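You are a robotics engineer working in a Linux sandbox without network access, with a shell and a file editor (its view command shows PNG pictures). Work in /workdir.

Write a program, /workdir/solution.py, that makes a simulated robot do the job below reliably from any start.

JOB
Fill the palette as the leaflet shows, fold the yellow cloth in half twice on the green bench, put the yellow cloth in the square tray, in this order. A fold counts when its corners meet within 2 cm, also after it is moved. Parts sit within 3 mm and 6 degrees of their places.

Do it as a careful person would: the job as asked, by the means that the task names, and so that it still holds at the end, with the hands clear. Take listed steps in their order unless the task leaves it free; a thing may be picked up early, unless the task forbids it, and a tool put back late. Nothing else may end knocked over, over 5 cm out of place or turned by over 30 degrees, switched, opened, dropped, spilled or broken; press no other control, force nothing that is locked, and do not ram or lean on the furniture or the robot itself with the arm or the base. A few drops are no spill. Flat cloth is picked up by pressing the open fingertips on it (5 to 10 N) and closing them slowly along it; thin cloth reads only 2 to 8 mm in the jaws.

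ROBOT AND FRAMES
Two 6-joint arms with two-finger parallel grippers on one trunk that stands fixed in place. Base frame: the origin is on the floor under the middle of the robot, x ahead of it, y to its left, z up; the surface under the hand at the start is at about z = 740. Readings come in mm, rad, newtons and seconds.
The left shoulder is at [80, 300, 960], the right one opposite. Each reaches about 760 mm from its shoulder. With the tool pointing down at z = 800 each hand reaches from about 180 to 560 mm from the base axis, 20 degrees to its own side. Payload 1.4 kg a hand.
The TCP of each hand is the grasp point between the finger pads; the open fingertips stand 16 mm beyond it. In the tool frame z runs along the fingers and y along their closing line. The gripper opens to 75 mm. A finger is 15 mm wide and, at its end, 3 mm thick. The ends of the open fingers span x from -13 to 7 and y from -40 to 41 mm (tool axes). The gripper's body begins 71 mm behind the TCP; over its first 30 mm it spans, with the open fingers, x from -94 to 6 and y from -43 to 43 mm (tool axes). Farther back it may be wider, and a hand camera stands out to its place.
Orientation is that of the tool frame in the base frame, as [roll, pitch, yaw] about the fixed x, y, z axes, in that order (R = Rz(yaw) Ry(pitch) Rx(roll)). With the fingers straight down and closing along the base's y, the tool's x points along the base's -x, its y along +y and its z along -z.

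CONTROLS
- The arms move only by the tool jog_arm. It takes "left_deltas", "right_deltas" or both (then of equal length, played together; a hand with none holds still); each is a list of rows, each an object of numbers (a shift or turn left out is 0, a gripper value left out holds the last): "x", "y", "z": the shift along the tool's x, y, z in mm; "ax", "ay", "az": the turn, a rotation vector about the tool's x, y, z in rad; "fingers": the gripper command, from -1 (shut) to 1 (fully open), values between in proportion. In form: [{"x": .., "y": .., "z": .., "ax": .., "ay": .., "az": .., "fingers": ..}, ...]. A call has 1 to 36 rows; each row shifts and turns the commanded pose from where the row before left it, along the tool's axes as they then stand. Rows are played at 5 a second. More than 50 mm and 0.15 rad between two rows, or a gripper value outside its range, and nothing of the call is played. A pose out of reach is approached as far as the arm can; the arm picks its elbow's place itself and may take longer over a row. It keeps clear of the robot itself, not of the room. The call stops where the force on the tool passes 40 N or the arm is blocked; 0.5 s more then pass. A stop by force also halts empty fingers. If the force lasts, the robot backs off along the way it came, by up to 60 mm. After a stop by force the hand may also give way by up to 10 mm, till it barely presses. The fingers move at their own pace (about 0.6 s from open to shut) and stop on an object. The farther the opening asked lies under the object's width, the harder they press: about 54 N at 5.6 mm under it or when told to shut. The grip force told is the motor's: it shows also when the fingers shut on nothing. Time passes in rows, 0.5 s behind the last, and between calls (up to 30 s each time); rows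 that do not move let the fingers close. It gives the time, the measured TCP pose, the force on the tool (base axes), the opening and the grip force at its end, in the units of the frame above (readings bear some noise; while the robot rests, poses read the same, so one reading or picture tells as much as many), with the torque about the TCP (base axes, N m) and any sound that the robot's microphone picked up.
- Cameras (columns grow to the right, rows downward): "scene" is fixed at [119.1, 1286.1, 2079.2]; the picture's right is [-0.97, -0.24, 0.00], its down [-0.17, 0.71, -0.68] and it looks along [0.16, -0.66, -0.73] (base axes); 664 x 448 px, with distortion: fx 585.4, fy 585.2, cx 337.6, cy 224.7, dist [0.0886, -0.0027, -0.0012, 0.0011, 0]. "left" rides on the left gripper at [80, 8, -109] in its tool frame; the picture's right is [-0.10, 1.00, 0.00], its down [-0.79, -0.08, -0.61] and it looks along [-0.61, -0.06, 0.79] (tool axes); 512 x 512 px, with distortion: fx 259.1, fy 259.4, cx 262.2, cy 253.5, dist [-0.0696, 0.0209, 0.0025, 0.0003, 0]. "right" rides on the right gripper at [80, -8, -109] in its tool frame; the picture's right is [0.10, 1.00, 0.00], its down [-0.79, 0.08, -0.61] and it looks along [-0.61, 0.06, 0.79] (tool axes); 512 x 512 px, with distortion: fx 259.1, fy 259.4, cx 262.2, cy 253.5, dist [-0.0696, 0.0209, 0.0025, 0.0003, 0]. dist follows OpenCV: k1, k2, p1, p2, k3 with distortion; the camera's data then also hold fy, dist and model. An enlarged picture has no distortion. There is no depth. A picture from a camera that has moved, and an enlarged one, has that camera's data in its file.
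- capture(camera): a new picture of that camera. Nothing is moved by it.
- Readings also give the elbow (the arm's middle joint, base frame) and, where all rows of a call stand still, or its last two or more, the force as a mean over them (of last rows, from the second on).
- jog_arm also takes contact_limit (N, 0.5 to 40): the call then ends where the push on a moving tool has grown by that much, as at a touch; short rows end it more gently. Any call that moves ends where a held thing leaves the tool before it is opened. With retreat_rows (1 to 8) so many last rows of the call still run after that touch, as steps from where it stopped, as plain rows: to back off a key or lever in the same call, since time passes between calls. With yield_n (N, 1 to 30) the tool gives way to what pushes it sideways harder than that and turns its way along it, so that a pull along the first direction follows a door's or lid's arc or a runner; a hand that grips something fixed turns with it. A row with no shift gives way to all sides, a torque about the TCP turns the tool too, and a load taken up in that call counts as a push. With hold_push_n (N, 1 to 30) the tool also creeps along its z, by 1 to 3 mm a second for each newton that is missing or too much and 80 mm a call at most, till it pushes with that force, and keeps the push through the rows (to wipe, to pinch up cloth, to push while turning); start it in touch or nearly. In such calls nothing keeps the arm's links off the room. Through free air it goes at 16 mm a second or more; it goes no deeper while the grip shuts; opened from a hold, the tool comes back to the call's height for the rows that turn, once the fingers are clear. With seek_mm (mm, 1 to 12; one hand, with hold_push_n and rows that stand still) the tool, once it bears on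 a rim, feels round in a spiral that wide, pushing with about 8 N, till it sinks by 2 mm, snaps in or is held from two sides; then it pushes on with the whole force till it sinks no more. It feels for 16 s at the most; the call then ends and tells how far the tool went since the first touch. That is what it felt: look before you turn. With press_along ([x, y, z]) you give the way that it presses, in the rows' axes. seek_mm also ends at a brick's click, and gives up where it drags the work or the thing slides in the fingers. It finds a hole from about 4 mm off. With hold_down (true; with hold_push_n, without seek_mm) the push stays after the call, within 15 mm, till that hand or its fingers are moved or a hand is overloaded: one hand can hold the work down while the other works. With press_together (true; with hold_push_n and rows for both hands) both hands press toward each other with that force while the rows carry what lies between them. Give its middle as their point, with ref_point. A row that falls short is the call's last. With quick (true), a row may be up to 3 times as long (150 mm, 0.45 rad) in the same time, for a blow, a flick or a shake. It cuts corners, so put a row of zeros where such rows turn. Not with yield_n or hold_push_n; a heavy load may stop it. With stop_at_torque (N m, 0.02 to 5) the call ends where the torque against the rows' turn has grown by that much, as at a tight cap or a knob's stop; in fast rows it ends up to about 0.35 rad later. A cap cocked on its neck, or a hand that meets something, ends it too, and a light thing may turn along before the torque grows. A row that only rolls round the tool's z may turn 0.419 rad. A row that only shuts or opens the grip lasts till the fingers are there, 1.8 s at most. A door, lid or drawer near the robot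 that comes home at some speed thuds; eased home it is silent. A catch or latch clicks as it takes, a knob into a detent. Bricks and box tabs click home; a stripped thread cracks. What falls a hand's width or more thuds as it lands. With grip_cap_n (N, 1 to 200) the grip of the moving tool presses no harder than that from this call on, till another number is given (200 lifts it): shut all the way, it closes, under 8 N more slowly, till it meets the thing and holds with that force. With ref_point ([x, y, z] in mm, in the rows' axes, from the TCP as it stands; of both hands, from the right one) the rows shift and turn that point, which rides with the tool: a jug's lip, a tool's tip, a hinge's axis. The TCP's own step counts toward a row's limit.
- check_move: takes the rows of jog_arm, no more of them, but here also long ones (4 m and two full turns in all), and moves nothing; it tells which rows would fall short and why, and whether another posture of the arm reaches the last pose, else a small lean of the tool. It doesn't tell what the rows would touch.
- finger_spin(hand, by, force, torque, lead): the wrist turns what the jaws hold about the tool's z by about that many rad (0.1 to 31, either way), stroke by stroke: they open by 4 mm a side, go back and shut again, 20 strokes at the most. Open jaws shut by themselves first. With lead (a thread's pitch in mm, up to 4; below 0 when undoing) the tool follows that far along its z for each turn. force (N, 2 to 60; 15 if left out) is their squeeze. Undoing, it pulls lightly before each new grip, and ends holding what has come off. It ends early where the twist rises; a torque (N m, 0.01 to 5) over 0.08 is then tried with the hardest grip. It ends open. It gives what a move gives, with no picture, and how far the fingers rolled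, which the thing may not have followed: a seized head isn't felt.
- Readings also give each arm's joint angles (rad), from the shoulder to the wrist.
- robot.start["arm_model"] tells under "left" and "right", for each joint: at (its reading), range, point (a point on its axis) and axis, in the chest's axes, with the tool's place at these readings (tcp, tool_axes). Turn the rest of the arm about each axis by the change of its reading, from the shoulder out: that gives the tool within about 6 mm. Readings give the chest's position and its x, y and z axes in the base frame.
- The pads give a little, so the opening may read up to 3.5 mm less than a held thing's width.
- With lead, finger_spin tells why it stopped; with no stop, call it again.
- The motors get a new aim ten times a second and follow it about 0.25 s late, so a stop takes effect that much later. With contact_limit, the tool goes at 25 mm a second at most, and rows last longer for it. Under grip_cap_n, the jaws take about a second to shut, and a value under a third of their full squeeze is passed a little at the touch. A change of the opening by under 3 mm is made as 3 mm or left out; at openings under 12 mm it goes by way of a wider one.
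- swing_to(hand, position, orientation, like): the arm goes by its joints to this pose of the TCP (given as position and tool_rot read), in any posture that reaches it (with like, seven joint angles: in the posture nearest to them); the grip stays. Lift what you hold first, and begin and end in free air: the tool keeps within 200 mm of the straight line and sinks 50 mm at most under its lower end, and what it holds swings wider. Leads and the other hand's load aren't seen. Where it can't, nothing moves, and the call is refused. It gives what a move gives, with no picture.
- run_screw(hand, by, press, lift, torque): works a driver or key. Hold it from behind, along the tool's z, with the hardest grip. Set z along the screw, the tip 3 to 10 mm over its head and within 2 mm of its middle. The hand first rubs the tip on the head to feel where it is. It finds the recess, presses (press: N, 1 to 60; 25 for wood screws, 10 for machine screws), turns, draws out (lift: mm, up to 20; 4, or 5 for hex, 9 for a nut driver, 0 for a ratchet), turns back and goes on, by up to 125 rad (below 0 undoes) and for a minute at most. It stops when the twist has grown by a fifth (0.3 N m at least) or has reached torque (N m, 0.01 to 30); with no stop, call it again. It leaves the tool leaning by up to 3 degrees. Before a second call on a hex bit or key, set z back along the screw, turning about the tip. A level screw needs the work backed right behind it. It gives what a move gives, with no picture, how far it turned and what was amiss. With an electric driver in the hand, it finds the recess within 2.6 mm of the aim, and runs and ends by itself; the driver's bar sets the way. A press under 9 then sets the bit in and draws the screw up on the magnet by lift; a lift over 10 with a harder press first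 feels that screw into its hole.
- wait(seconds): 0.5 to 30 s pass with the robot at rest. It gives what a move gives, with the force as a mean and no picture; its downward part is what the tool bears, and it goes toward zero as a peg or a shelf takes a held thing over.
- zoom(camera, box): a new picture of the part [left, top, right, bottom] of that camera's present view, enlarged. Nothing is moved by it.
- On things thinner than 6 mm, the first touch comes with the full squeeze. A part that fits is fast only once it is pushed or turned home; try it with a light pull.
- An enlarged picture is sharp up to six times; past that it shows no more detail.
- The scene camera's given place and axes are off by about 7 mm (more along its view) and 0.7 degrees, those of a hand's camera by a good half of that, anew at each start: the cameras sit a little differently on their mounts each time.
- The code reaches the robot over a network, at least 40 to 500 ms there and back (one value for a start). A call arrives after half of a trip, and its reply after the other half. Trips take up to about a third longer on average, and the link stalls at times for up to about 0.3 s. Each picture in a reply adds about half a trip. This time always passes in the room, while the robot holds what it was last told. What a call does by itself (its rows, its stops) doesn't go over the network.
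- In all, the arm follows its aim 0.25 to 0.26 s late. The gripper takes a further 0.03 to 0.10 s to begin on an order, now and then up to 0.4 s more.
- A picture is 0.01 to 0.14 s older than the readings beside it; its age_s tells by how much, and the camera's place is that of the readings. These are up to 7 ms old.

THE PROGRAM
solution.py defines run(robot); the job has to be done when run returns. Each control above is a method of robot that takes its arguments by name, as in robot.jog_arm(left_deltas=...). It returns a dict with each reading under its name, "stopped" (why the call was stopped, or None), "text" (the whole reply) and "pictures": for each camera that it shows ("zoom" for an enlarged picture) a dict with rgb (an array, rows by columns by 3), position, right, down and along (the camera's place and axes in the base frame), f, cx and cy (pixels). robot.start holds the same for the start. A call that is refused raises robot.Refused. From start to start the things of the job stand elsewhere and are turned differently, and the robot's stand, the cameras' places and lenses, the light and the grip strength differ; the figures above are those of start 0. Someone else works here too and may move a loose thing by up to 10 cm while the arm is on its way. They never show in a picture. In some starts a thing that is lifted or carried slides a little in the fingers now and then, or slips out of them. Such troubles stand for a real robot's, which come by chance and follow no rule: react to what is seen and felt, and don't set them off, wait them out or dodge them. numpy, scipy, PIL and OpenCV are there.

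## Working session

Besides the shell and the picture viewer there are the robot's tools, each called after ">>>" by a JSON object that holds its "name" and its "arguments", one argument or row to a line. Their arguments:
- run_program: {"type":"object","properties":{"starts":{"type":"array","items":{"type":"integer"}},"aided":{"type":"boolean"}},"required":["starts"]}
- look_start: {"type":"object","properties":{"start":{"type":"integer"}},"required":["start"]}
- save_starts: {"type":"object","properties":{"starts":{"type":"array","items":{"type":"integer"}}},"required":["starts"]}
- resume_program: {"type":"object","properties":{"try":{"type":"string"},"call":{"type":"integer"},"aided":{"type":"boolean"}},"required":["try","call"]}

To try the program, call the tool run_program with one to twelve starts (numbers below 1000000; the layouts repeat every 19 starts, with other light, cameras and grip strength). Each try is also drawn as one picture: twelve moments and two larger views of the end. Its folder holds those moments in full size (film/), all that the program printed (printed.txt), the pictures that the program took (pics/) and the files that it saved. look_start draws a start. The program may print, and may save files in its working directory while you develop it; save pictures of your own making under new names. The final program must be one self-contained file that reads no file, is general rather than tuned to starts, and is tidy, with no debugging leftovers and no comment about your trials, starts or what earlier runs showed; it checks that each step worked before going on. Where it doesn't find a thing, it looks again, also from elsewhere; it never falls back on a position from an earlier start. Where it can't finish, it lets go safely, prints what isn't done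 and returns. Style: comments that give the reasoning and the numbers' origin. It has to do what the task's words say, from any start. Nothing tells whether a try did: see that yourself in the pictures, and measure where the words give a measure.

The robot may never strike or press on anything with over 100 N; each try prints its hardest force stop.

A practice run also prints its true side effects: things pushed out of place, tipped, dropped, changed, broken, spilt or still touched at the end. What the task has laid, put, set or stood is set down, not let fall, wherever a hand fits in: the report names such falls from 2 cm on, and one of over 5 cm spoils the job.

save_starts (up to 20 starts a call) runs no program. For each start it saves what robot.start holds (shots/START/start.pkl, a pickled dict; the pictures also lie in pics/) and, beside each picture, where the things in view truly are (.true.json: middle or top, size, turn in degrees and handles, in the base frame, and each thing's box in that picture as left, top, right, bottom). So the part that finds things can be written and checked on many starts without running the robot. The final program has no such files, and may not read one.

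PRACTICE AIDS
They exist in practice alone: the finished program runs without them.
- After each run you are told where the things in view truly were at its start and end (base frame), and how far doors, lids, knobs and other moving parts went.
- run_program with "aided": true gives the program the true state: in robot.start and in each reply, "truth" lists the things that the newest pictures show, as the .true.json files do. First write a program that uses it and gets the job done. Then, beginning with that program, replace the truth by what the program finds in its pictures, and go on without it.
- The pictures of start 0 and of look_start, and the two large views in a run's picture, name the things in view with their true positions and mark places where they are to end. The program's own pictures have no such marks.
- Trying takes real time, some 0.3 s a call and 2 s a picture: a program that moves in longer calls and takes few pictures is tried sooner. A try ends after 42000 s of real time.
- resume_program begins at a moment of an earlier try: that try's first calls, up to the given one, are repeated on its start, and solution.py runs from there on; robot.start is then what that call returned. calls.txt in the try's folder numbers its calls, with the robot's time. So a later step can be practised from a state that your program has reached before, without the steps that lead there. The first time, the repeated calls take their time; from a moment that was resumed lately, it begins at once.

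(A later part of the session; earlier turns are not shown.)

>>> {"name": "run_program", "arguments": {
  "starts": [19,6,9,2,10,21,25,14,28,38,44,47],
  "aided": true
}}

```text
start 19: the program ran to its end; ended at 1064 s after 682 calls; force stops 0; side effects: quay tray was pushed out of place; picture: runs/053_start19/film.png
truly, at the start (base frame, mm): china palette middle [254.0, 324.0, 748.0], turned -87.0 degrees; yellow paint pan middle [501.0, 333.0, 749.0], turned 176.0 degrees; orange paint pan middle [309.0, 170.0, 749.0], turned 100.0 degrees; red paint pan middle [450.0, 298.0, 758.0], turned 0.0 degrees; purple paint pan middle [443.0, 368.0, 758.0], turned 105.0 degrees; blue paint pan middle [463.0, 200.0, 755.0], turned -171.0 degrees; green paint pan middle [395.0, 299.0, 758.0], turned 86.0 degrees; brown paint pan middle [467.0, 443.0, 758.0], turned 19.0 degrees; black paint pan middle [366.0, 158.0, 749.0], turned -22.0 degrees; yellow cloth middle [393.0, 13.0, 759.0], its own corners [[321.0, 6.0, 741.0], [405.0, -57.0, 741.0], [456.0, -59.0, 741.0], [457.0, 156.0, 741.0]], 27% lying open; green bench top [550.0, 250.0, 740.0], turned -90.0 degrees; square tray top [305.0, -291.0, 745.0], turned -82.0 degrees; pan board middle [415.0, 330.0, 744.0], turned -90.0 degrees; square tray middle [305.0, -291.0, 755.0], turned -82.0 degrees
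truly, at the end (base frame, mm): china palette middle [254.0, 324.0, 748.0], turned -87.0 degrees; yellow paint pan middle [501.0, 333.0, 749.0], turned 176.0 degrees; orange paint pan middle [277.0, 384.0, 765.0], turned 90.0 degrees; red paint pan middle [450.0, 298.0, 758.0], turned 0.0 degrees; purple paint pan middle [443.0, 368.0, 758.0], turned 105.0 degrees; blue paint pan middle [277.0, 343.0, 765.0], turned -91.0 degrees; green paint pan middle [395.0, 299.0, 758.0], turned 86.0 degrees; brown paint pan middle [467.0, 443.0, 758.0], turned 19.0 degrees; black paint pan middle [279.0, 296.0, 765.0], turned 90.0 degrees; yellow cloth middle [447.0, -220.0, 759.0], its own corners [[352.0, -183.0, 746.0], [396.0, -143.0, 758.0], [500.0, -198.0, 753.0], [373.0, -206.0, 751.0]], 30% lying open; green bench top [550.0, 250.0, 740.0], turned -90.0 degrees; square tray top [370.0, -265.0, 745.0], turned -85.0 degrees; square tray middle [370.0, -265.0, 755.0], turned -85.0 degrees; palette leaflet middle [728.0, 270.0, 873.0], turned -108.0 degrees; pan board middle [415.0, 330.0, 744.0], turned -90.0 degrees
spread fold1 [7, 11] [24, 30] True call 174 589
  fold2 20 20 call 226 887
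  pat 21 26
  tray 43 42 call 325 1196
open !the hands can't get at the clo !the cloth isn't where it was !the cloth isn't where it was !the cloth isn't where it was !the hands can't get at the clo !the cloth isn't where it was !the hands can't get at the clo !the cloth isn't where it was !the hands can't get at the clo EXC KeyboardInterrupt('watchdog troubles') [('main', 2683), ('put_down', 2046), ('fingers', 330), ('send', 263), ('g', 2506)]
real 1869 1062.5

start 6: the program ran to its end; ended at 824 s after 610 calls; force stops 0; side effects: quay tray was pushed out of place; picture: runs/053_start6/film.png
truly, at the start (base frame, mm): china palette middle [308.0, 319.0, 748.0], turned -83.0 degrees; yellow paint pan middle [583.0, 380.0, 749.0], turned 164.0 degrees; orange paint pan middle [419.0, 216.0, 749.0], turned -5.0 degrees; red paint pan middle [509.0, 373.0, 758.0], turned 118.0 degrees; purple paint pan middle [517.0, 426.0, 758.0], turned -71.0 degrees; blue paint pan middle [560.0, 216.0, 749.0], turned -49.0 degrees; green paint pan middle [430.0, 411.0, 758.0], turned 0.0 degrees; brown paint pan middle [503.0, 499.0, 758.0], turned 125.0 degrees; black paint pan middle [433.0, 314.0, 758.0], turned 170.0 degrees; yellow cloth middle [404.0, 81.0, 760.0], its own corners [[336.0, 107.0, 741.0], [390.0, 15.0, 741.0], [444.0, -7.0, 741.0], [530.0, 174.0, 741.0]], 25% lying open; green bench top [600.0, 300.0, 740.0], turned -90.0 degrees; square tray top [339.0, -134.0, 745.0], turned -94.0 degrees; square tray middle [339.0, -134.0, 755.0], turned -94.0 degrees; pan board middle [465.0, 380.0, 744.0], turned -90.0 degrees
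truly, at the end (base frame, mm): china palette middle [308.0, 319.0, 748.0], turned -83.0 degrees; yellow paint pan middle [583.0, 380.0, 749.0], turned 164.0 degrees; orange paint pan middle [325.0, 380.0, 765.0], turned 88.0 degrees; red paint pan middle [509.0, 373.0, 758.0], turned 118.0 degrees; purple paint pan middle [517.0, 426.0, 758.0], turned -71.0 degrees; blue paint pan middle [332.0, 336.0, 765.0], turned -91.0 degrees; green paint pan middle [430.0, 411.0, 758.0], turned 0.0 degrees; brown paint pan middle [503.0, 499.0, 758.0], turned 125.0 degrees; black paint pan middle [433.0, 314.0, 758.0], turned 170.0 degrees; yellow cloth middle [507.0, -145.0, 759.0], its own corners [[431.0, -264.0, 746.0], [433.0, -203.0, 786.0], [515.0, -115.0, 762.0], [487.0, -234.0, 776.0]], 27% lying open; green bench top [600.0, 300.0, 740.0], turned -90.0 degrees; square tray top [371.0, -288.0, 745.0], turned -90.0 degrees; square tray middle [371.0, -288.0, 755.0], turned -90.0 degrees; pan board middle [465.0, 380.0, 744.0], turned -90.0 degrees
spread fold1 [11, 14] [9, 11] True call 171 549
  fold2 15 10 call 220 820
  tray 39 42 call 314 1053
open !the hands can't get at the clo !the hands can't get at the clo !the hands can't get at the clo !the hands can't get at the clo !the hands can't get at the clo !the hands can't get at the clo !the hands can't get at the clo !the hands can't get at the clo !the hands can't get at the clo EXC KeyboardInterrupt('watchdog troubles') [('main', 2683), ('put_down', 2046), ('fingers', 330), ('send', 263), ('g', 2506)]
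real 1407 822.7

start 9: the program ran to its end; ended at 1016 s after 723 calls; force stops 0; side effects: quay tray was pushed out of place; quay tray was dropped, not set down; picture: runs/053_start9/film.png
truly, at the start (base frame, mm): china palette middle [354.0, 339.0, 748.0], turned -90.0 degrees; yellow paint pan middle [645.0, 393.0, 749.0], turned -19.0 degrees; orange paint pan middle [433.0, 200.0, 749.0], turned -57.0 degrees; red paint pan middle [541.0, 381.0, 758.0], turned -19.0 degrees; purple paint pan middle [480.0, 474.0, 758.0], turned -90.0 degrees; blue paint pan middle [550.0, 285.0, 758.0], turned -90.0 degrees; green paint pan middle [502.0, 204.0, 749.0], turned -137.0 degrees; brown paint pan middle [569.0, 480.0, 758.0], turned -53.0 degrees; black paint pan middle [480.0, 348.0, 758.0], turned -90.0 degrees; yellow cloth middle [432.0, 95.0, 759.0], its own corners [[364.0, 108.0, 741.0], [425.0, 18.0, 741.0], [474.0, 13.0, 741.0], [548.0, 186.0, 743.0]], 24% lying open; green bench top [650.0, 300.0, 740.0], turned -90.0 degrees; square tray top [395.0, -236.0, 745.0], turned -99.0 degrees; pan board middle [515.0, 380.0, 744.0], turned -90.0 degrees; square tray middle [395.0, -236.0, 755.0], turned -99.0 degrees
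truly, at the end (base frame, mm): china palette middle [354.0, 339.0, 748.0], turned -90.0 degrees; yellow paint pan middle [645.0, 393.0, 749.0], turned -19.0 degrees; orange paint pan middle [377.0, 400.0, 765.0], turned -89.0 degrees; red paint pan middle [541.0, 381.0, 758.0], turned -19.0 degrees; purple paint pan middle [480.0, 474.0, 758.0], turned -90.0 degrees; blue paint pan middle [550.0, 285.0, 758.0], turned -90.0 degrees; green paint pan middle [383.0, 350.0, 765.0], turned -98.0 degrees; brown paint pan middle [569.0, 480.0, 758.0], turned -53.0 degrees; black paint pan middle [480.0, 348.0, 758.0], turned -90.0 degrees; yellow cloth middle [547.0, 58.0, 756.0], its own corners [[449.0, -23.0, 756.0], [555.0, -55.0, 741.0], [485.0, 15.0, 776.0], [578.0, 207.0, 753.0]], 34% lying open; green bench top [650.0, 300.0, 740.0], turned -90.0 degrees; square tray top [462.0, -93.0, 747.0], turned -88.0 degrees; square tray middle [462.0, -93.0, 757.0], turned -88.0 degrees; pan board middle [515.0, 380.0, 744.0], turned -90.0 degrees; palette leaflet middle [849.0, 354.0, 873.0], turned -90.0 degrees
spread fold1 [9, 16] [2, 16] True call 167 484
  fold2 23 24 call 218 762
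  pat 23 23
!the hand fell short open spread spread spread !the cloth isn't where it was !the cloth isn't where it was !no second corner comes out of  !the cloth isn't where it was spread real 2334 1015.9

start 2: the program ran to its end; ended at 1086 s after 756 calls; force stops 0; side effects: quay tray was pushed out of place; picture: runs/053_start2/film.png
truly, at the start (base frame, mm): china palette middle [308.0, 375.0, 748.0], turned -95.0 degrees; yellow paint pan middle [577.0, 383.0, 749.0], turned 132.0 degrees; orange paint pan middle [397.0, 215.0, 749.0], turned -163.0 degrees; red paint pan middle [500.0, 348.0, 758.0], turned 0.0 degrees; purple paint pan middle [479.0, 419.0, 758.0], turned -91.0 degrees; blue paint pan middle [472.0, 226.0, 749.0], turned -121.0 degrees; green paint pan middle [441.0, 356.0, 758.0], turned 65.0 degrees; brown paint pan middle [548.0, 498.0, 754.0], turned 169.0 degrees; black paint pan middle [314.0, 205.0, 749.0], turned 27.0 degrees; yellow cloth middle [431.0, 45.0, 760.0], its own corners [[369.0, 46.0, 741.0], [443.0, -25.0, 741.0], [477.0, -25.0, 741.0], [461.0, 190.0, 741.0]], 28% lying open; green bench top [600.0, 300.0, 740.0], turned -90.0 degrees; square tray top [325.0, -214.0, 745.0], turned -85.0 degrees; square tray middle [325.0, -214.0, 755.0], turned -85.0 degrees; pan board middle [465.0, 380.0, 744.0], turned -90.0 degrees
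truly, at the end (base frame, mm): china palette middle [308.0, 375.0, 748.0], turned -95.0 degrees; yellow paint pan middle [577.0, 383.0, 749.0], turned 132.0 degrees; orange paint pan middle [338.0, 433.0, 765.0], turned -90.0 degrees; red paint pan middle [500.0, 348.0, 758.0], turned 0.0 degrees; purple paint pan middle [479.0, 419.0, 758.0], turned -91.0 degrees; blue paint pan middle [333.0, 388.0, 765.0], turned -90.0 degrees; green paint pan middle [441.0, 356.0, 758.0], turned 65.0 degrees; brown paint pan middle [548.0, 498.0, 754.0], turned 169.0 degrees; black paint pan middle [334.0, 347.0, 765.0], turned 93.0 degrees; yellow cloth middle [397.0, -95.0, 751.0], its own corners [[333.0, -12.0, 746.0], [342.0, -11.0, 746.0], [330.0, -23.0, 760.0], [321.0, -14.0, 748.0]], 26% lying open; green bench top [600.0, 300.0, 740.0], turned -90.0 degrees; square tray middle [381.0, -95.0, 755.0], turned -79.0 degrees; painted wood block middle [470.0, -300.0, 563.0], turned -90.0 degrees; pan board middle [465.0, 380.0, 744.0], turned -90.0 degrees
spread fold1 [10, 12] [7, 18] True call 175 557
  fold2 28 54 call 227 825
  pat 22 30
!a point is out of reach open spread spread spread fold1 [12, 30] [12, 26] True call 606 1766
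  fold2 27 27 call 656 1944
  pat 28 29
  tray 22 19 call 756 2263
real 2263 1085.3

start 10: the program ran to its end; ended at 897 s after 632 calls; force stops 0; side effects: none; picture: runs/053_start10/film.png
truly, at the start (base frame, mm): china palette middle [360.0, 318.0, 748.0], turned -90.0 degrees; yellow paint pan middle [613.0, 333.0, 753.0], turned -176.0 degrees; orange paint pan middle [447.0, 168.0, 749.0], turned -30.0 degrees; red paint pan middle [640.0, 296.0, 749.0], turned 178.0 degrees; purple paint pan middle [573.0, 380.0, 758.0], turned 86.0 degrees; blue paint pan middle [591.0, 165.0, 749.0], turned -60.0 degrees; green paint pan middle [516.0, 146.0, 749.0], turned 19.0 degrees; brown paint pan middle [479.0, 460.0, 755.0], turned 32.0 degrees; black paint pan middle [474.0, 332.0, 758.0], turned -102.0 degrees; yellow cloth middle [508.0, -8.0, 766.0], its own corners [[425.0, -3.0, 741.0], [488.0, -82.0, 741.0], [539.0, -84.0, 741.0], [587.0, 113.0, 741.0]], 24% lying open; green bench top [650.0, 250.0, 740.0], turned -90.0 degrees; square tray top [422.0, -273.0, 745.0], turned -86.0 degrees; square tray middle [422.0, -273.0, 755.0], turned -86.0 degrees
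truly, at the end (base frame, mm): china palette middle [360.0, 318.0, 748.0], turned -90.0 degrees; yellow paint pan middle [613.0, 333.0, 753.0], turned -176.0 degrees; orange paint pan middle [384.0, 375.0, 765.0], turned -91.0 degrees; red paint pan middle [640.0, 296.0, 749.0], turned 178.0 degrees; purple paint pan middle [573.0, 380.0, 758.0], turned 86.0 degrees; blue paint pan middle [392.0, 331.0, 761.0], turned -91.0 degrees; green paint pan middle [389.0, 287.0, 765.0], turned 90.0 degrees; brown paint pan middle [479.0, 460.0, 755.0], turned 32.0 degrees; black paint pan middle [474.0, 332.0, 758.0], turned -102.0 degrees; yellow cloth middle [346.0, 70.0, 760.0], its own corners [[265.0, -42.0, 754.0], [301.0, 135.0, 741.0], [268.0, 98.0, 749.0], [462.0, 85.0, 741.0]], 28% lying open; green bench top [650.0, 250.0, 740.0], turned -90.0 degrees; square tray top [390.0, -286.0, 745.0], turned -91.0 degrees; square tray middle [390.0, -286.0, 755.0], turned -91.0 degrees; pan board middle [515.0, 330.0, 744.0], turned -90.0 degrees
spread !the cloth isn't where it was spread fold1 [16, 23] [10, 53] True call 258 959
  fold2 74 26 call 321 1172
open spread spread spread !the cloth isn't where it was !the cloth isn't where it was !the cloth isn't where it was !the cloth isn't where it was spread real 2119 897.2

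start 21: the program ran to its end; ended at 939 s after 661 calls; force stops 0; side effects: quay tray was pushed out of place; picture: runs/053_start21/film.png
truly, at the start (base frame, mm): china palette middle [308.0, 375.0, 748.0], turned -95.0 degrees; yellow paint pan middle [577.0, 383.0, 749.0], turned 132.0 degrees; orange paint pan middle [397.0, 215.0, 749.0], turned -163.0 degrees; red paint pan middle [500.0, 348.0, 758.0], turned 0.0 degrees; purple paint pan middle [479.0, 419.0, 758.0], turned -91.0 degrees; blue paint pan middle [472.0, 226.0, 749.0], turned -121.0 degrees; green paint pan middle [441.0, 356.0, 758.0], turned 65.0 degrees; brown paint pan middle [548.0, 498.0, 754.0], turned 169.0 degrees; black paint pan middle [314.0, 205.0, 749.0], turned 27.0 degrees; yellow cloth middle [431.0, 45.0, 760.0], its own corners [[369.0, 46.0, 741.0], [443.0, -25.0, 741.0], [477.0, -25.0, 741.0], [461.0, 190.0, 741.0]], 28% lying open; green bench top [600.0, 300.0, 740.0], turned -90.0 degrees; square tray top [325.0, -214.0, 745.0], turned -85.0 degrees; pan board middle [465.0, 380.0, 744.0], turned -90.0 degrees; square tray middle [325.0, -214.0, 755.0], turned -85.0 degrees
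truly, at the end (base frame, mm): china palette middle [308.0, 375.0, 748.0], turned -95.0 degrees; yellow paint pan middle [577.0, 383.0, 749.0], turned 132.0 degrees; red paint pan middle [500.0, 348.0, 758.0], turned 0.0 degrees; purple paint pan middle [479.0, 419.0, 758.0], turned -91.0 degrees; green paint pan middle [441.0, 356.0, 758.0], turned 65.0 degrees; brown paint pan middle [548.0, 498.0, 754.0], turned 169.0 degrees; yellow cloth middle [340.0, 75.0, 750.0], its own corners [[399.0, 245.0, 750.0], [262.0, 170.0, 741.0], [273.0, -103.0, 743.0], [450.0, -42.0, 741.0]], 55% lying open; green bench top [600.0, 300.0, 740.0], turned -90.0 degrees; square tray top [368.0, -273.0, 745.0], turned -90.0 degrees; square tray middle [368.0, -273.0, 755.0], turned -90.0 degrees; pan board middle [465.0, 380.0, 744.0], turned -90.0 degrees; painted wood block middle [470.0, -300.0, 563.0], turned -90.0 degrees
spread fold1 [8, 9] [7, 21] True call 177 524
  fold2 19 48 call 226 815
  pat 21 43
!a point is out of reach open spread spread spread spread spread spread real 2138 938.9

start 25: the program ran to its end; ended at 985 s after 732 calls; force stops 0; side effects: quay tray was pushed out of place; picture: runs/053_start25/film.png
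truly, at the start (base frame, mm): china palette middle [308.0, 319.0, 748.0], turned -83.0 degrees; yellow paint pan middle [583.0, 380.0, 749.0], turned 164.0 degrees; orange paint pan middle [419.0, 216.0, 749.0], turned -5.0 degrees; red paint pan middle [509.0, 373.0, 758.0], turned 118.0 degrees; purple paint pan middle [517.0, 426.0, 758.0], turned -71.0 degrees; blue paint pan middle [560.0, 216.0, 749.0], turned -49.0 degrees; green paint pan middle [430.0, 411.0, 758.0], turned 0.0 degrees; brown paint pan middle [503.0, 499.0, 758.0], turned 125.0 degrees; black paint pan middle [433.0, 314.0, 758.0], turned 170.0 degrees; yellow cloth middle [404.0, 81.0, 760.0], its own corners [[336.0, 107.0, 741.0], [390.0, 15.0, 741.0], [444.0, -7.0, 741.0], [530.0, 174.0, 741.0]], 25% lying open; green bench top [600.0, 300.0, 740.0], turned -90.0 degrees; square tray top [339.0, -134.0, 745.0], turned -94.0 degrees; square tray middle [339.0, -134.0, 755.0], turned -94.0 degrees; pan board middle [465.0, 380.0, 744.0], turned -90.0 degrees
truly, at the end (base frame, mm): china palette middle [308.0, 319.0, 748.0], turned -83.0 degrees; yellow paint pan middle [583.0, 380.0, 749.0], turned 164.0 degrees; orange paint pan middle [328.0, 381.0, 765.0], turned 90.0 degrees; red paint pan middle [509.0, 373.0, 758.0], turned 118.0 degrees; purple paint pan middle [517.0, 426.0, 758.0], turned -71.0 degrees; blue paint pan middle [331.0, 337.0, 765.0], turned -89.0 degrees; green paint pan middle [430.0, 411.0, 758.0], turned 0.0 degrees; brown paint pan middle [503.0, 499.0, 758.0], turned 125.0 degrees; black paint pan middle [433.0, 314.0, 758.0], turned 170.0 degrees; yellow cloth middle [495.0, 60.0, 751.0], its own corners [[310.0, 137.0, 744.0], [606.0, 168.0, 741.0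], [546.0, -24.0, 741.0], [480.0, 51.0, 758.0]], 42% lying open; green bench top [600.0, 300.0, 740.0], turned -90.0 degrees; pan board middle [465.0, 380.0, 744.0], turned -90.0 degrees; palette leaflet middle [791.0, 375.0, 873.0], turned -98.0 degrees; square tray middle [368.0, -292.0, 755.0], turned -90.0 degrees
spread fold1 [6, 7] [4, 8] True call 167 505
!the cloth isn't where it was open fold1 [17, 33] [39, 36] True call 297 876
open spread !the cloth isn't where it was !the jaws don't catch the cloth spread !the cloth isn't where it was spread !no second corner comes out of  spread spread real 2119 984.6

start 14: the program ran to its end; ended at 1015 s after 771 calls; force stops 0; side effects: quay tray was pushed out of place; picture: runs/053_start14/film.png
truly, at the start (base frame, mm): china palette middle [305.0, 358.0, 748.0], turned -90.0 degrees; yellow paint pan middle [477.0, 335.0, 758.0], turned -20.0 degrees; orange paint pan middle [409.0, 321.0, 758.0], turned -132.0 degrees; red paint pan middle [595.0, 449.0, 749.0], turned -150.0 degrees; purple paint pan middle [403.0, 521.0, 758.0], turned -8.0 degrees; blue paint pan middle [503.0, 401.0, 758.0], turned 39.0 degrees; green paint pan middle [436.0, 452.0, 758.0], turned -143.0 degrees; brown paint pan middle [500.0, 524.0, 758.0], turned -90.0 degrees; black paint pan middle [434.0, 251.0, 749.0], turned -42.0 degrees; yellow cloth middle [472.0, 133.0, 760.0], its own corners [[409.0, 143.0, 741.0], [489.0, 73.0, 741.0], [540.0, 74.0, 741.0], [497.0, 280.0, 742.0]], 28% lying open; green bench top [600.0, 350.0, 740.0], turned -90.0 degrees; square tray top [352.0, -205.0, 745.0], turned -82.0 degrees; pan board middle [465.0, 430.0, 744.0], turned -90.0 degrees; square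 tray middle [352.0, -205.0, 755.0], turned -82.0 degrees
truly, at the end (base frame, mm): yellow paint pan middle [477.0, 335.0, 758.0], turned -20.0 degrees; orange paint pan middle [409.0, 321.0, 758.0], turned -132.0 degrees; red paint pan middle [595.0, 449.0, 749.0], turned -150.0 degrees; blue paint pan middle [503.0, 401.0, 758.0], turned 39.0 degrees; green paint pan middle [436.0, 452.0, 758.0], turned -143.0 degrees; brown paint pan middle [500.0, 524.0, 758.0], turned -90.0 degrees; black paint pan middle [434.0, 251.0, 749.0], turned -42.0 degrees; yellow cloth middle [542.0, -159.0, 756.0], its own corners [[452.0, -211.0, 748.0], [585.0, -127.0, 742.0], [439.0, -72.0, 744.0], [434.0, -266.0, 746.0]], 36% lying open; green bench top [600.0, 350.0, 740.0], turned -90.0 degrees; square tray top [377.0, -273.0, 745.0], turned -91.0 degrees; square tray middle [377.0, -273.0, 755.0], turned -91.0 degrees
spread fold1 [32, 43] [46, 26] True call 170 626
open fold1 [7, 19] [28, 20] True call 292 1013
  fold2 33 35 call 343 1199
  tray 39 37 call 456 1459
open !the hands can't get at the clo !the hands can't get at the clo !the hands can't get at the clo !the hands can't get at the clo !the hands can't get at the clo !the hands can't get at the clo !the hands can't get at the clo !the hands can't get at the clo !the hands can't get at the clo EXC KeyboardInterrupt('watchdog troubles') [('main', 2683), ('put_down', 2046), ('fingers', 330), ('send', 263), ('g', 2506)]
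real 1831 1014.1

start 28: the program ran to its end; ended at 1106 s after 725 calls; force stops 0; side effects: none; picture: runs/053_start28/film.png
truly, at the start (base frame, mm): china palette middle [354.0, 339.0, 748.0], turned -90.0 degrees; yellow paint pan middle [645.0, 393.0, 749.0], turned -19.0 degrees; orange paint pan middle [433.0, 200.0, 749.0], turned -57.0 degrees; red paint pan middle [541.0, 381.0, 758.0], turned -19.0 degrees; purple paint pan middle [480.0, 474.0, 758.0], turned -90.0 degrees; blue paint pan middle [550.0, 285.0, 758.0], turned -90.0 degrees; green paint pan middle [502.0, 204.0, 749.0], turned -137.0 degrees; brown paint pan middle [569.0, 480.0, 758.0], turned -53.0 degrees; black paint pan middle [480.0, 348.0, 758.0], turned -90.0 degrees; yellow cloth middle [432.0, 95.0, 759.0], its own corners [[364.0, 108.0, 741.0], [425.0, 18.0, 741.0], [474.0, 13.0, 741.0], [548.0, 186.0, 743.0]], 24% lying open; green bench top [650.0, 300.0, 740.0], turned -90.0 degrees; square tray top [395.0, -236.0, 745.0], turned -99.0 degrees; pan board middle [515.0, 380.0, 744.0], turned -90.0 degrees; square tray middle [395.0, -236.0, 755.0], turned -99.0 degrees
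truly, at the end (base frame, mm): china palette middle [354.0, 339.0, 748.0], turned -90.0 degrees; yellow paint pan middle [645.0, 393.0, 749.0], turned -19.0 degrees; orange paint pan middle [382.0, 397.0, 765.0], turned -91.0 degrees; red paint pan middle [541.0, 381.0, 758.0], turned -19.0 degrees; purple paint pan middle [480.0, 474.0, 758.0], turned -90.0 degrees; blue paint pan middle [550.0, 285.0, 758.0], turned -90.0 degrees; green paint pan middle [383.0, 352.0, 765.0], turned -90.0 degrees; brown paint pan middle [569.0, 480.0, 758.0], turned -53.0 degrees; black paint pan middle [480.0, 348.0, 758.0], turned -90.0 degrees; yellow cloth middle [339.0, 159.0, 746.0], its own corners [[267.0, 194.0, 745.0], [271.0, 238.0, 748.0], [267.0, 238.0, 741.0], [278.0, 219.0, 770.0]], 27% lying open; green bench top [650.0, 300.0, 740.0], turned -90.0 degrees; square tray top [366.0, -278.0, 745.0], turned -91.0 degrees; pan board middle [515.0, 380.0, 744.0], turned -90.0 degrees; square tray middle [366.0, -278.0, 755.0], turned -91.0 degrees
spread fold1 [8, 9] [7, 44] True call 172 526
  fold2 23 27 call 222 818
  pat 24 25
  tray 32 35 call 320 1096
open !the cloth isn't where it was !the cloth isn't where it was spread spread fold1 [12, 18] [19, 23] True call 650 2022
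  fold2 44 37 call 713 2332
real 2344 1105.2

start 38: the program ran to its end; ended at 459 s after 356 calls; force stops 0; side effects: none; picture: runs/053_start38/film.png
truly, at the start (base frame, mm): china palette middle [254.0, 324.0, 748.0], turned -87.0 degrees; yellow paint pan middle [501.0, 333.0, 749.0], turned 176.0 degrees; orange paint pan middle [309.0, 170.0, 749.0], turned 100.0 degrees; red paint pan middle [450.0, 298.0, 758.0], turned 0.0 degrees; purple paint pan middle [443.0, 368.0, 758.0], turned 105.0 degrees; blue paint pan middle [463.0, 200.0, 755.0], turned -171.0 degrees; green paint pan middle [395.0, 299.0, 758.0], turned 86.0 degrees; brown paint pan middle [467.0, 443.0, 758.0], turned 19.0 degrees; black paint pan middle [366.0, 158.0, 749.0], turned -22.0 degrees; yellow cloth middle [393.0, 13.0, 759.0], its own corners [[321.0, 6.0, 741.0], [405.0, -57.0, 741.0], [456.0, -59.0, 741.0], [457.0, 156.0, 741.0]], 27% lying open; green bench top [550.0, 250.0, 740.0], turned -90.0 degrees; square tray top [305.0, -291.0, 745.0], turned -82.0 degrees; pan board middle [415.0, 330.0, 744.0], turned -90.0 degrees; square tray middle [305.0, -291.0, 755.0], turned -82.0 degrees
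truly, at the end (base frame, mm): china palette middle [254.0, 324.0, 748.0], turned -87.0 degrees; yellow paint pan middle [501.0, 333.0, 749.0], turned 176.0 degrees; orange paint pan middle [276.0, 385.0, 765.0], turned 89.0 degrees; red paint pan middle [450.0, 298.0, 758.0], turned 0.0 degrees; purple paint pan middle [443.0, 368.0, 758.0], turned 105.0 degrees; blue paint pan middle [280.0, 343.0, 765.0], turned -92.0 degrees; green paint pan middle [395.0, 299.0, 758.0], turned 86.0 degrees; brown paint pan middle [467.0, 443.0, 758.0], turned 19.0 degrees; black paint pan middle [281.0, 294.0, 765.0], turned 90.0 degrees; yellow cloth middle [318.0, -313.0, 751.0], its own corners [[254.0, -237.0, 747.0], [241.0, -234.0, 752.0], [243.0, -238.0, 756.0], [253.0, -242.0, 746.0]], 25% lying open; green bench top [550.0, 250.0, 740.0], turned -90.0 degrees; square tray top [323.0, -292.0, 745.0], turned -84.0 degrees; pan board middle [415.0, 330.0, 744.0], turned -90.0 degrees; palette leaflet middle [728.0, 270.0, 873.0], turned -108.0 degrees; square tray middle [323.0, -292.0, 755.0], turned -84.0 degrees
spread fold1 [5, 9] [1, 8] True call 171 487
  fold2 16 28 call 218 759
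  tray 16 6 call 335 1068
HOME 16
real 1106 459.3

start 44: the program ran to its end; ended at 1053 s after 789 calls; force stops 0; side effects: quay tray was pushed out of place; picture: runs/053_start44/film.png
truly, at the start (base frame, mm): china palette middle [308.0, 319.0, 748.0], turned -83.0 degrees; yellow paint pan middle [583.0, 380.0, 749.0], turned 164.0 degrees; orange paint pan middle [419.0, 216.0, 749.0], turned -5.0 degrees; red paint pan middle [509.0, 373.0, 758.0], turned 118.0 degrees; purple paint pan middle [517.0, 426.0, 758.0], turned -71.0 degrees; blue paint pan middle [560.0, 216.0, 749.0], turned -49.0 degrees; green paint pan middle [430.0, 411.0, 758.0], turned 0.0 degrees; brown paint pan middle [503.0, 499.0, 758.0], turned 125.0 degrees; black paint pan middle [433.0, 314.0, 758.0], turned 170.0 degrees; yellow cloth middle [404.0, 81.0, 760.0], its own corners [[336.0, 107.0, 741.0], [390.0, 15.0, 741.0], [444.0, -7.0, 741.0], [530.0, 174.0, 741.0]], 25% lying open; green bench top [600.0, 300.0, 740.0], turned -90.0 degrees; square tray top [339.0, -134.0, 745.0], turned -94.0 degrees; square tray middle [339.0, -134.0, 755.0], turned -94.0 degrees; pan board middle [465.0, 380.0, 744.0], turned -90.0 degrees
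truly, at the end (base frame, mm): china palette middle [308.0, 319.0, 748.0], turned -83.0 degrees; yellow paint pan middle [583.0, 380.0, 749.0], turned 164.0 degrees; orange paint pan middle [326.0, 381.0, 765.0], turned 89.0 degrees; red paint pan middle [509.0, 373.0, 758.0], turned 118.0 degrees; purple paint pan middle [517.0, 426.0, 758.0], turned -71.0 degrees; blue paint pan middle [330.0, 335.0, 765.0], turned -89.0 degrees; green paint pan middle [430.0, 411.0, 758.0], turned 0.0 degrees; brown paint pan middle [503.0, 499.0, 758.0], turned 125.0 degrees; black paint pan middle [433.0, 314.0, 758.0], turned 170.0 degrees; yellow cloth middle [398.0, -103.0, 750.0], its own corners [[331.0, -18.0, 749.0], [333.0, -20.0, 747.0], [332.0, -23.0, 746.0], [326.0, -39.0, 762.0]], 25% lying open; green bench top [600.0, 300.0, 740.0], turned -90.0 degrees; square tray top [394.0, -91.0, 745.0], turned -78.0 degrees; square tray middle [394.0, -91.0, 755.0], turned -78.0 degrees; pan board middle [465.0, 380.0, 744.0], turned -90.0 degrees
spread spread fold1 [12, 16] [22, 19] True call 214 695
  fold2 14 41 call 264 905
  tray 44 44 call 375 1150
open spread spread fold1 [7, 24] [19, 14] True call 617 1818
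  fold2 30 27 call 667 1976
  pat 25 23
  tray 25 26 call 789 2312
real 2312 1052.7

start 47: the program ran to its end; ended at 1073 s after 663 calls; force stops 0; side effects: none; picture: runs/053_start47/film.png
truly, at the start (base frame, mm): china palette middle [354.0, 339.0, 748.0], turned -90.0 degrees; yellow paint pan middle [645.0, 393.0, 749.0], turned -19.0 degrees; orange paint pan middle [433.0, 200.0, 749.0], turned -57.0 degrees; red paint pan middle [541.0, 381.0, 758.0], turned -19.0 degrees; purple paint pan middle [480.0, 474.0, 758.0], turned -90.0 degrees; blue paint pan middle [550.0, 285.0, 758.0], turned -90.0 degrees; green paint pan middle [502.0, 204.0, 749.0], turned -137.0 degrees; brown paint pan middle [569.0, 480.0, 758.0], turned -53.0 degrees; black paint pan middle [480.0, 348.0, 758.0], turned -90.0 degrees; yellow cloth middle [432.0, 95.0, 759.0], its own corners [[364.0, 108.0, 741.0], [425.0, 18.0, 741.0], [474.0, 13.0, 741.0], [548.0, 186.0, 743.0]], 24% lying open; green bench top [650.0, 300.0, 740.0], turned -90.0 degrees; square tray top [395.0, -236.0, 745.0], turned -99.0 degrees; pan board middle [515.0, 380.0, 744.0], turned -90.0 degrees; square tray middle [395.0, -236.0, 755.0], turned -99.0 degrees
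truly, at the end (base frame, mm): china palette middle [354.0, 339.0, 748.0], turned -90.0 degrees; yellow paint pan middle [645.0, 393.0, 749.0], turned -19.0 degrees; orange paint pan middle [379.0, 399.0, 765.0], turned -89.0 degrees; red paint pan middle [541.0, 381.0, 758.0], turned -19.0 degrees; purple paint pan middle [480.0, 474.0, 758.0], turned -90.0 degrees; blue paint pan middle [550.0, 285.0, 758.0], turned -90.0 degrees; green paint pan middle [380.0, 353.0, 765.0], turned -91.0 degrees; brown paint pan middle [569.0, 480.0, 758.0], turned -53.0 degrees; black paint pan middle [480.0, 348.0, 758.0], turned -90.0 degrees; yellow cloth middle [366.0, 122.0, 757.0], its own corners [[257.0, -5.0, 741.0], [490.0, 136.0, 741.0], [426.0, 148.0, 741.0], [391.0, 131.0, 751.0]], 31% lying open; green bench top [650.0, 300.0, 740.0], turned -90.0 degrees; square tray top [370.0, -268.0, 745.0], turned -90.0 degrees; square tray middle [370.0, -268.0, 755.0], turned -90.0 degrees; pan board middle [515.0, 380.0, 744.0], turned -90.0 degrees
spread fold1 [5, 17] [3, 23] True call 174 593
  fold2 16 32 call 222 863
  tray 72 73 call 314 1106
open spread !no second corner comes out of  !the cloth isn't where it was !the cloth isn't where it was spread spread real 2153 1073.1
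```

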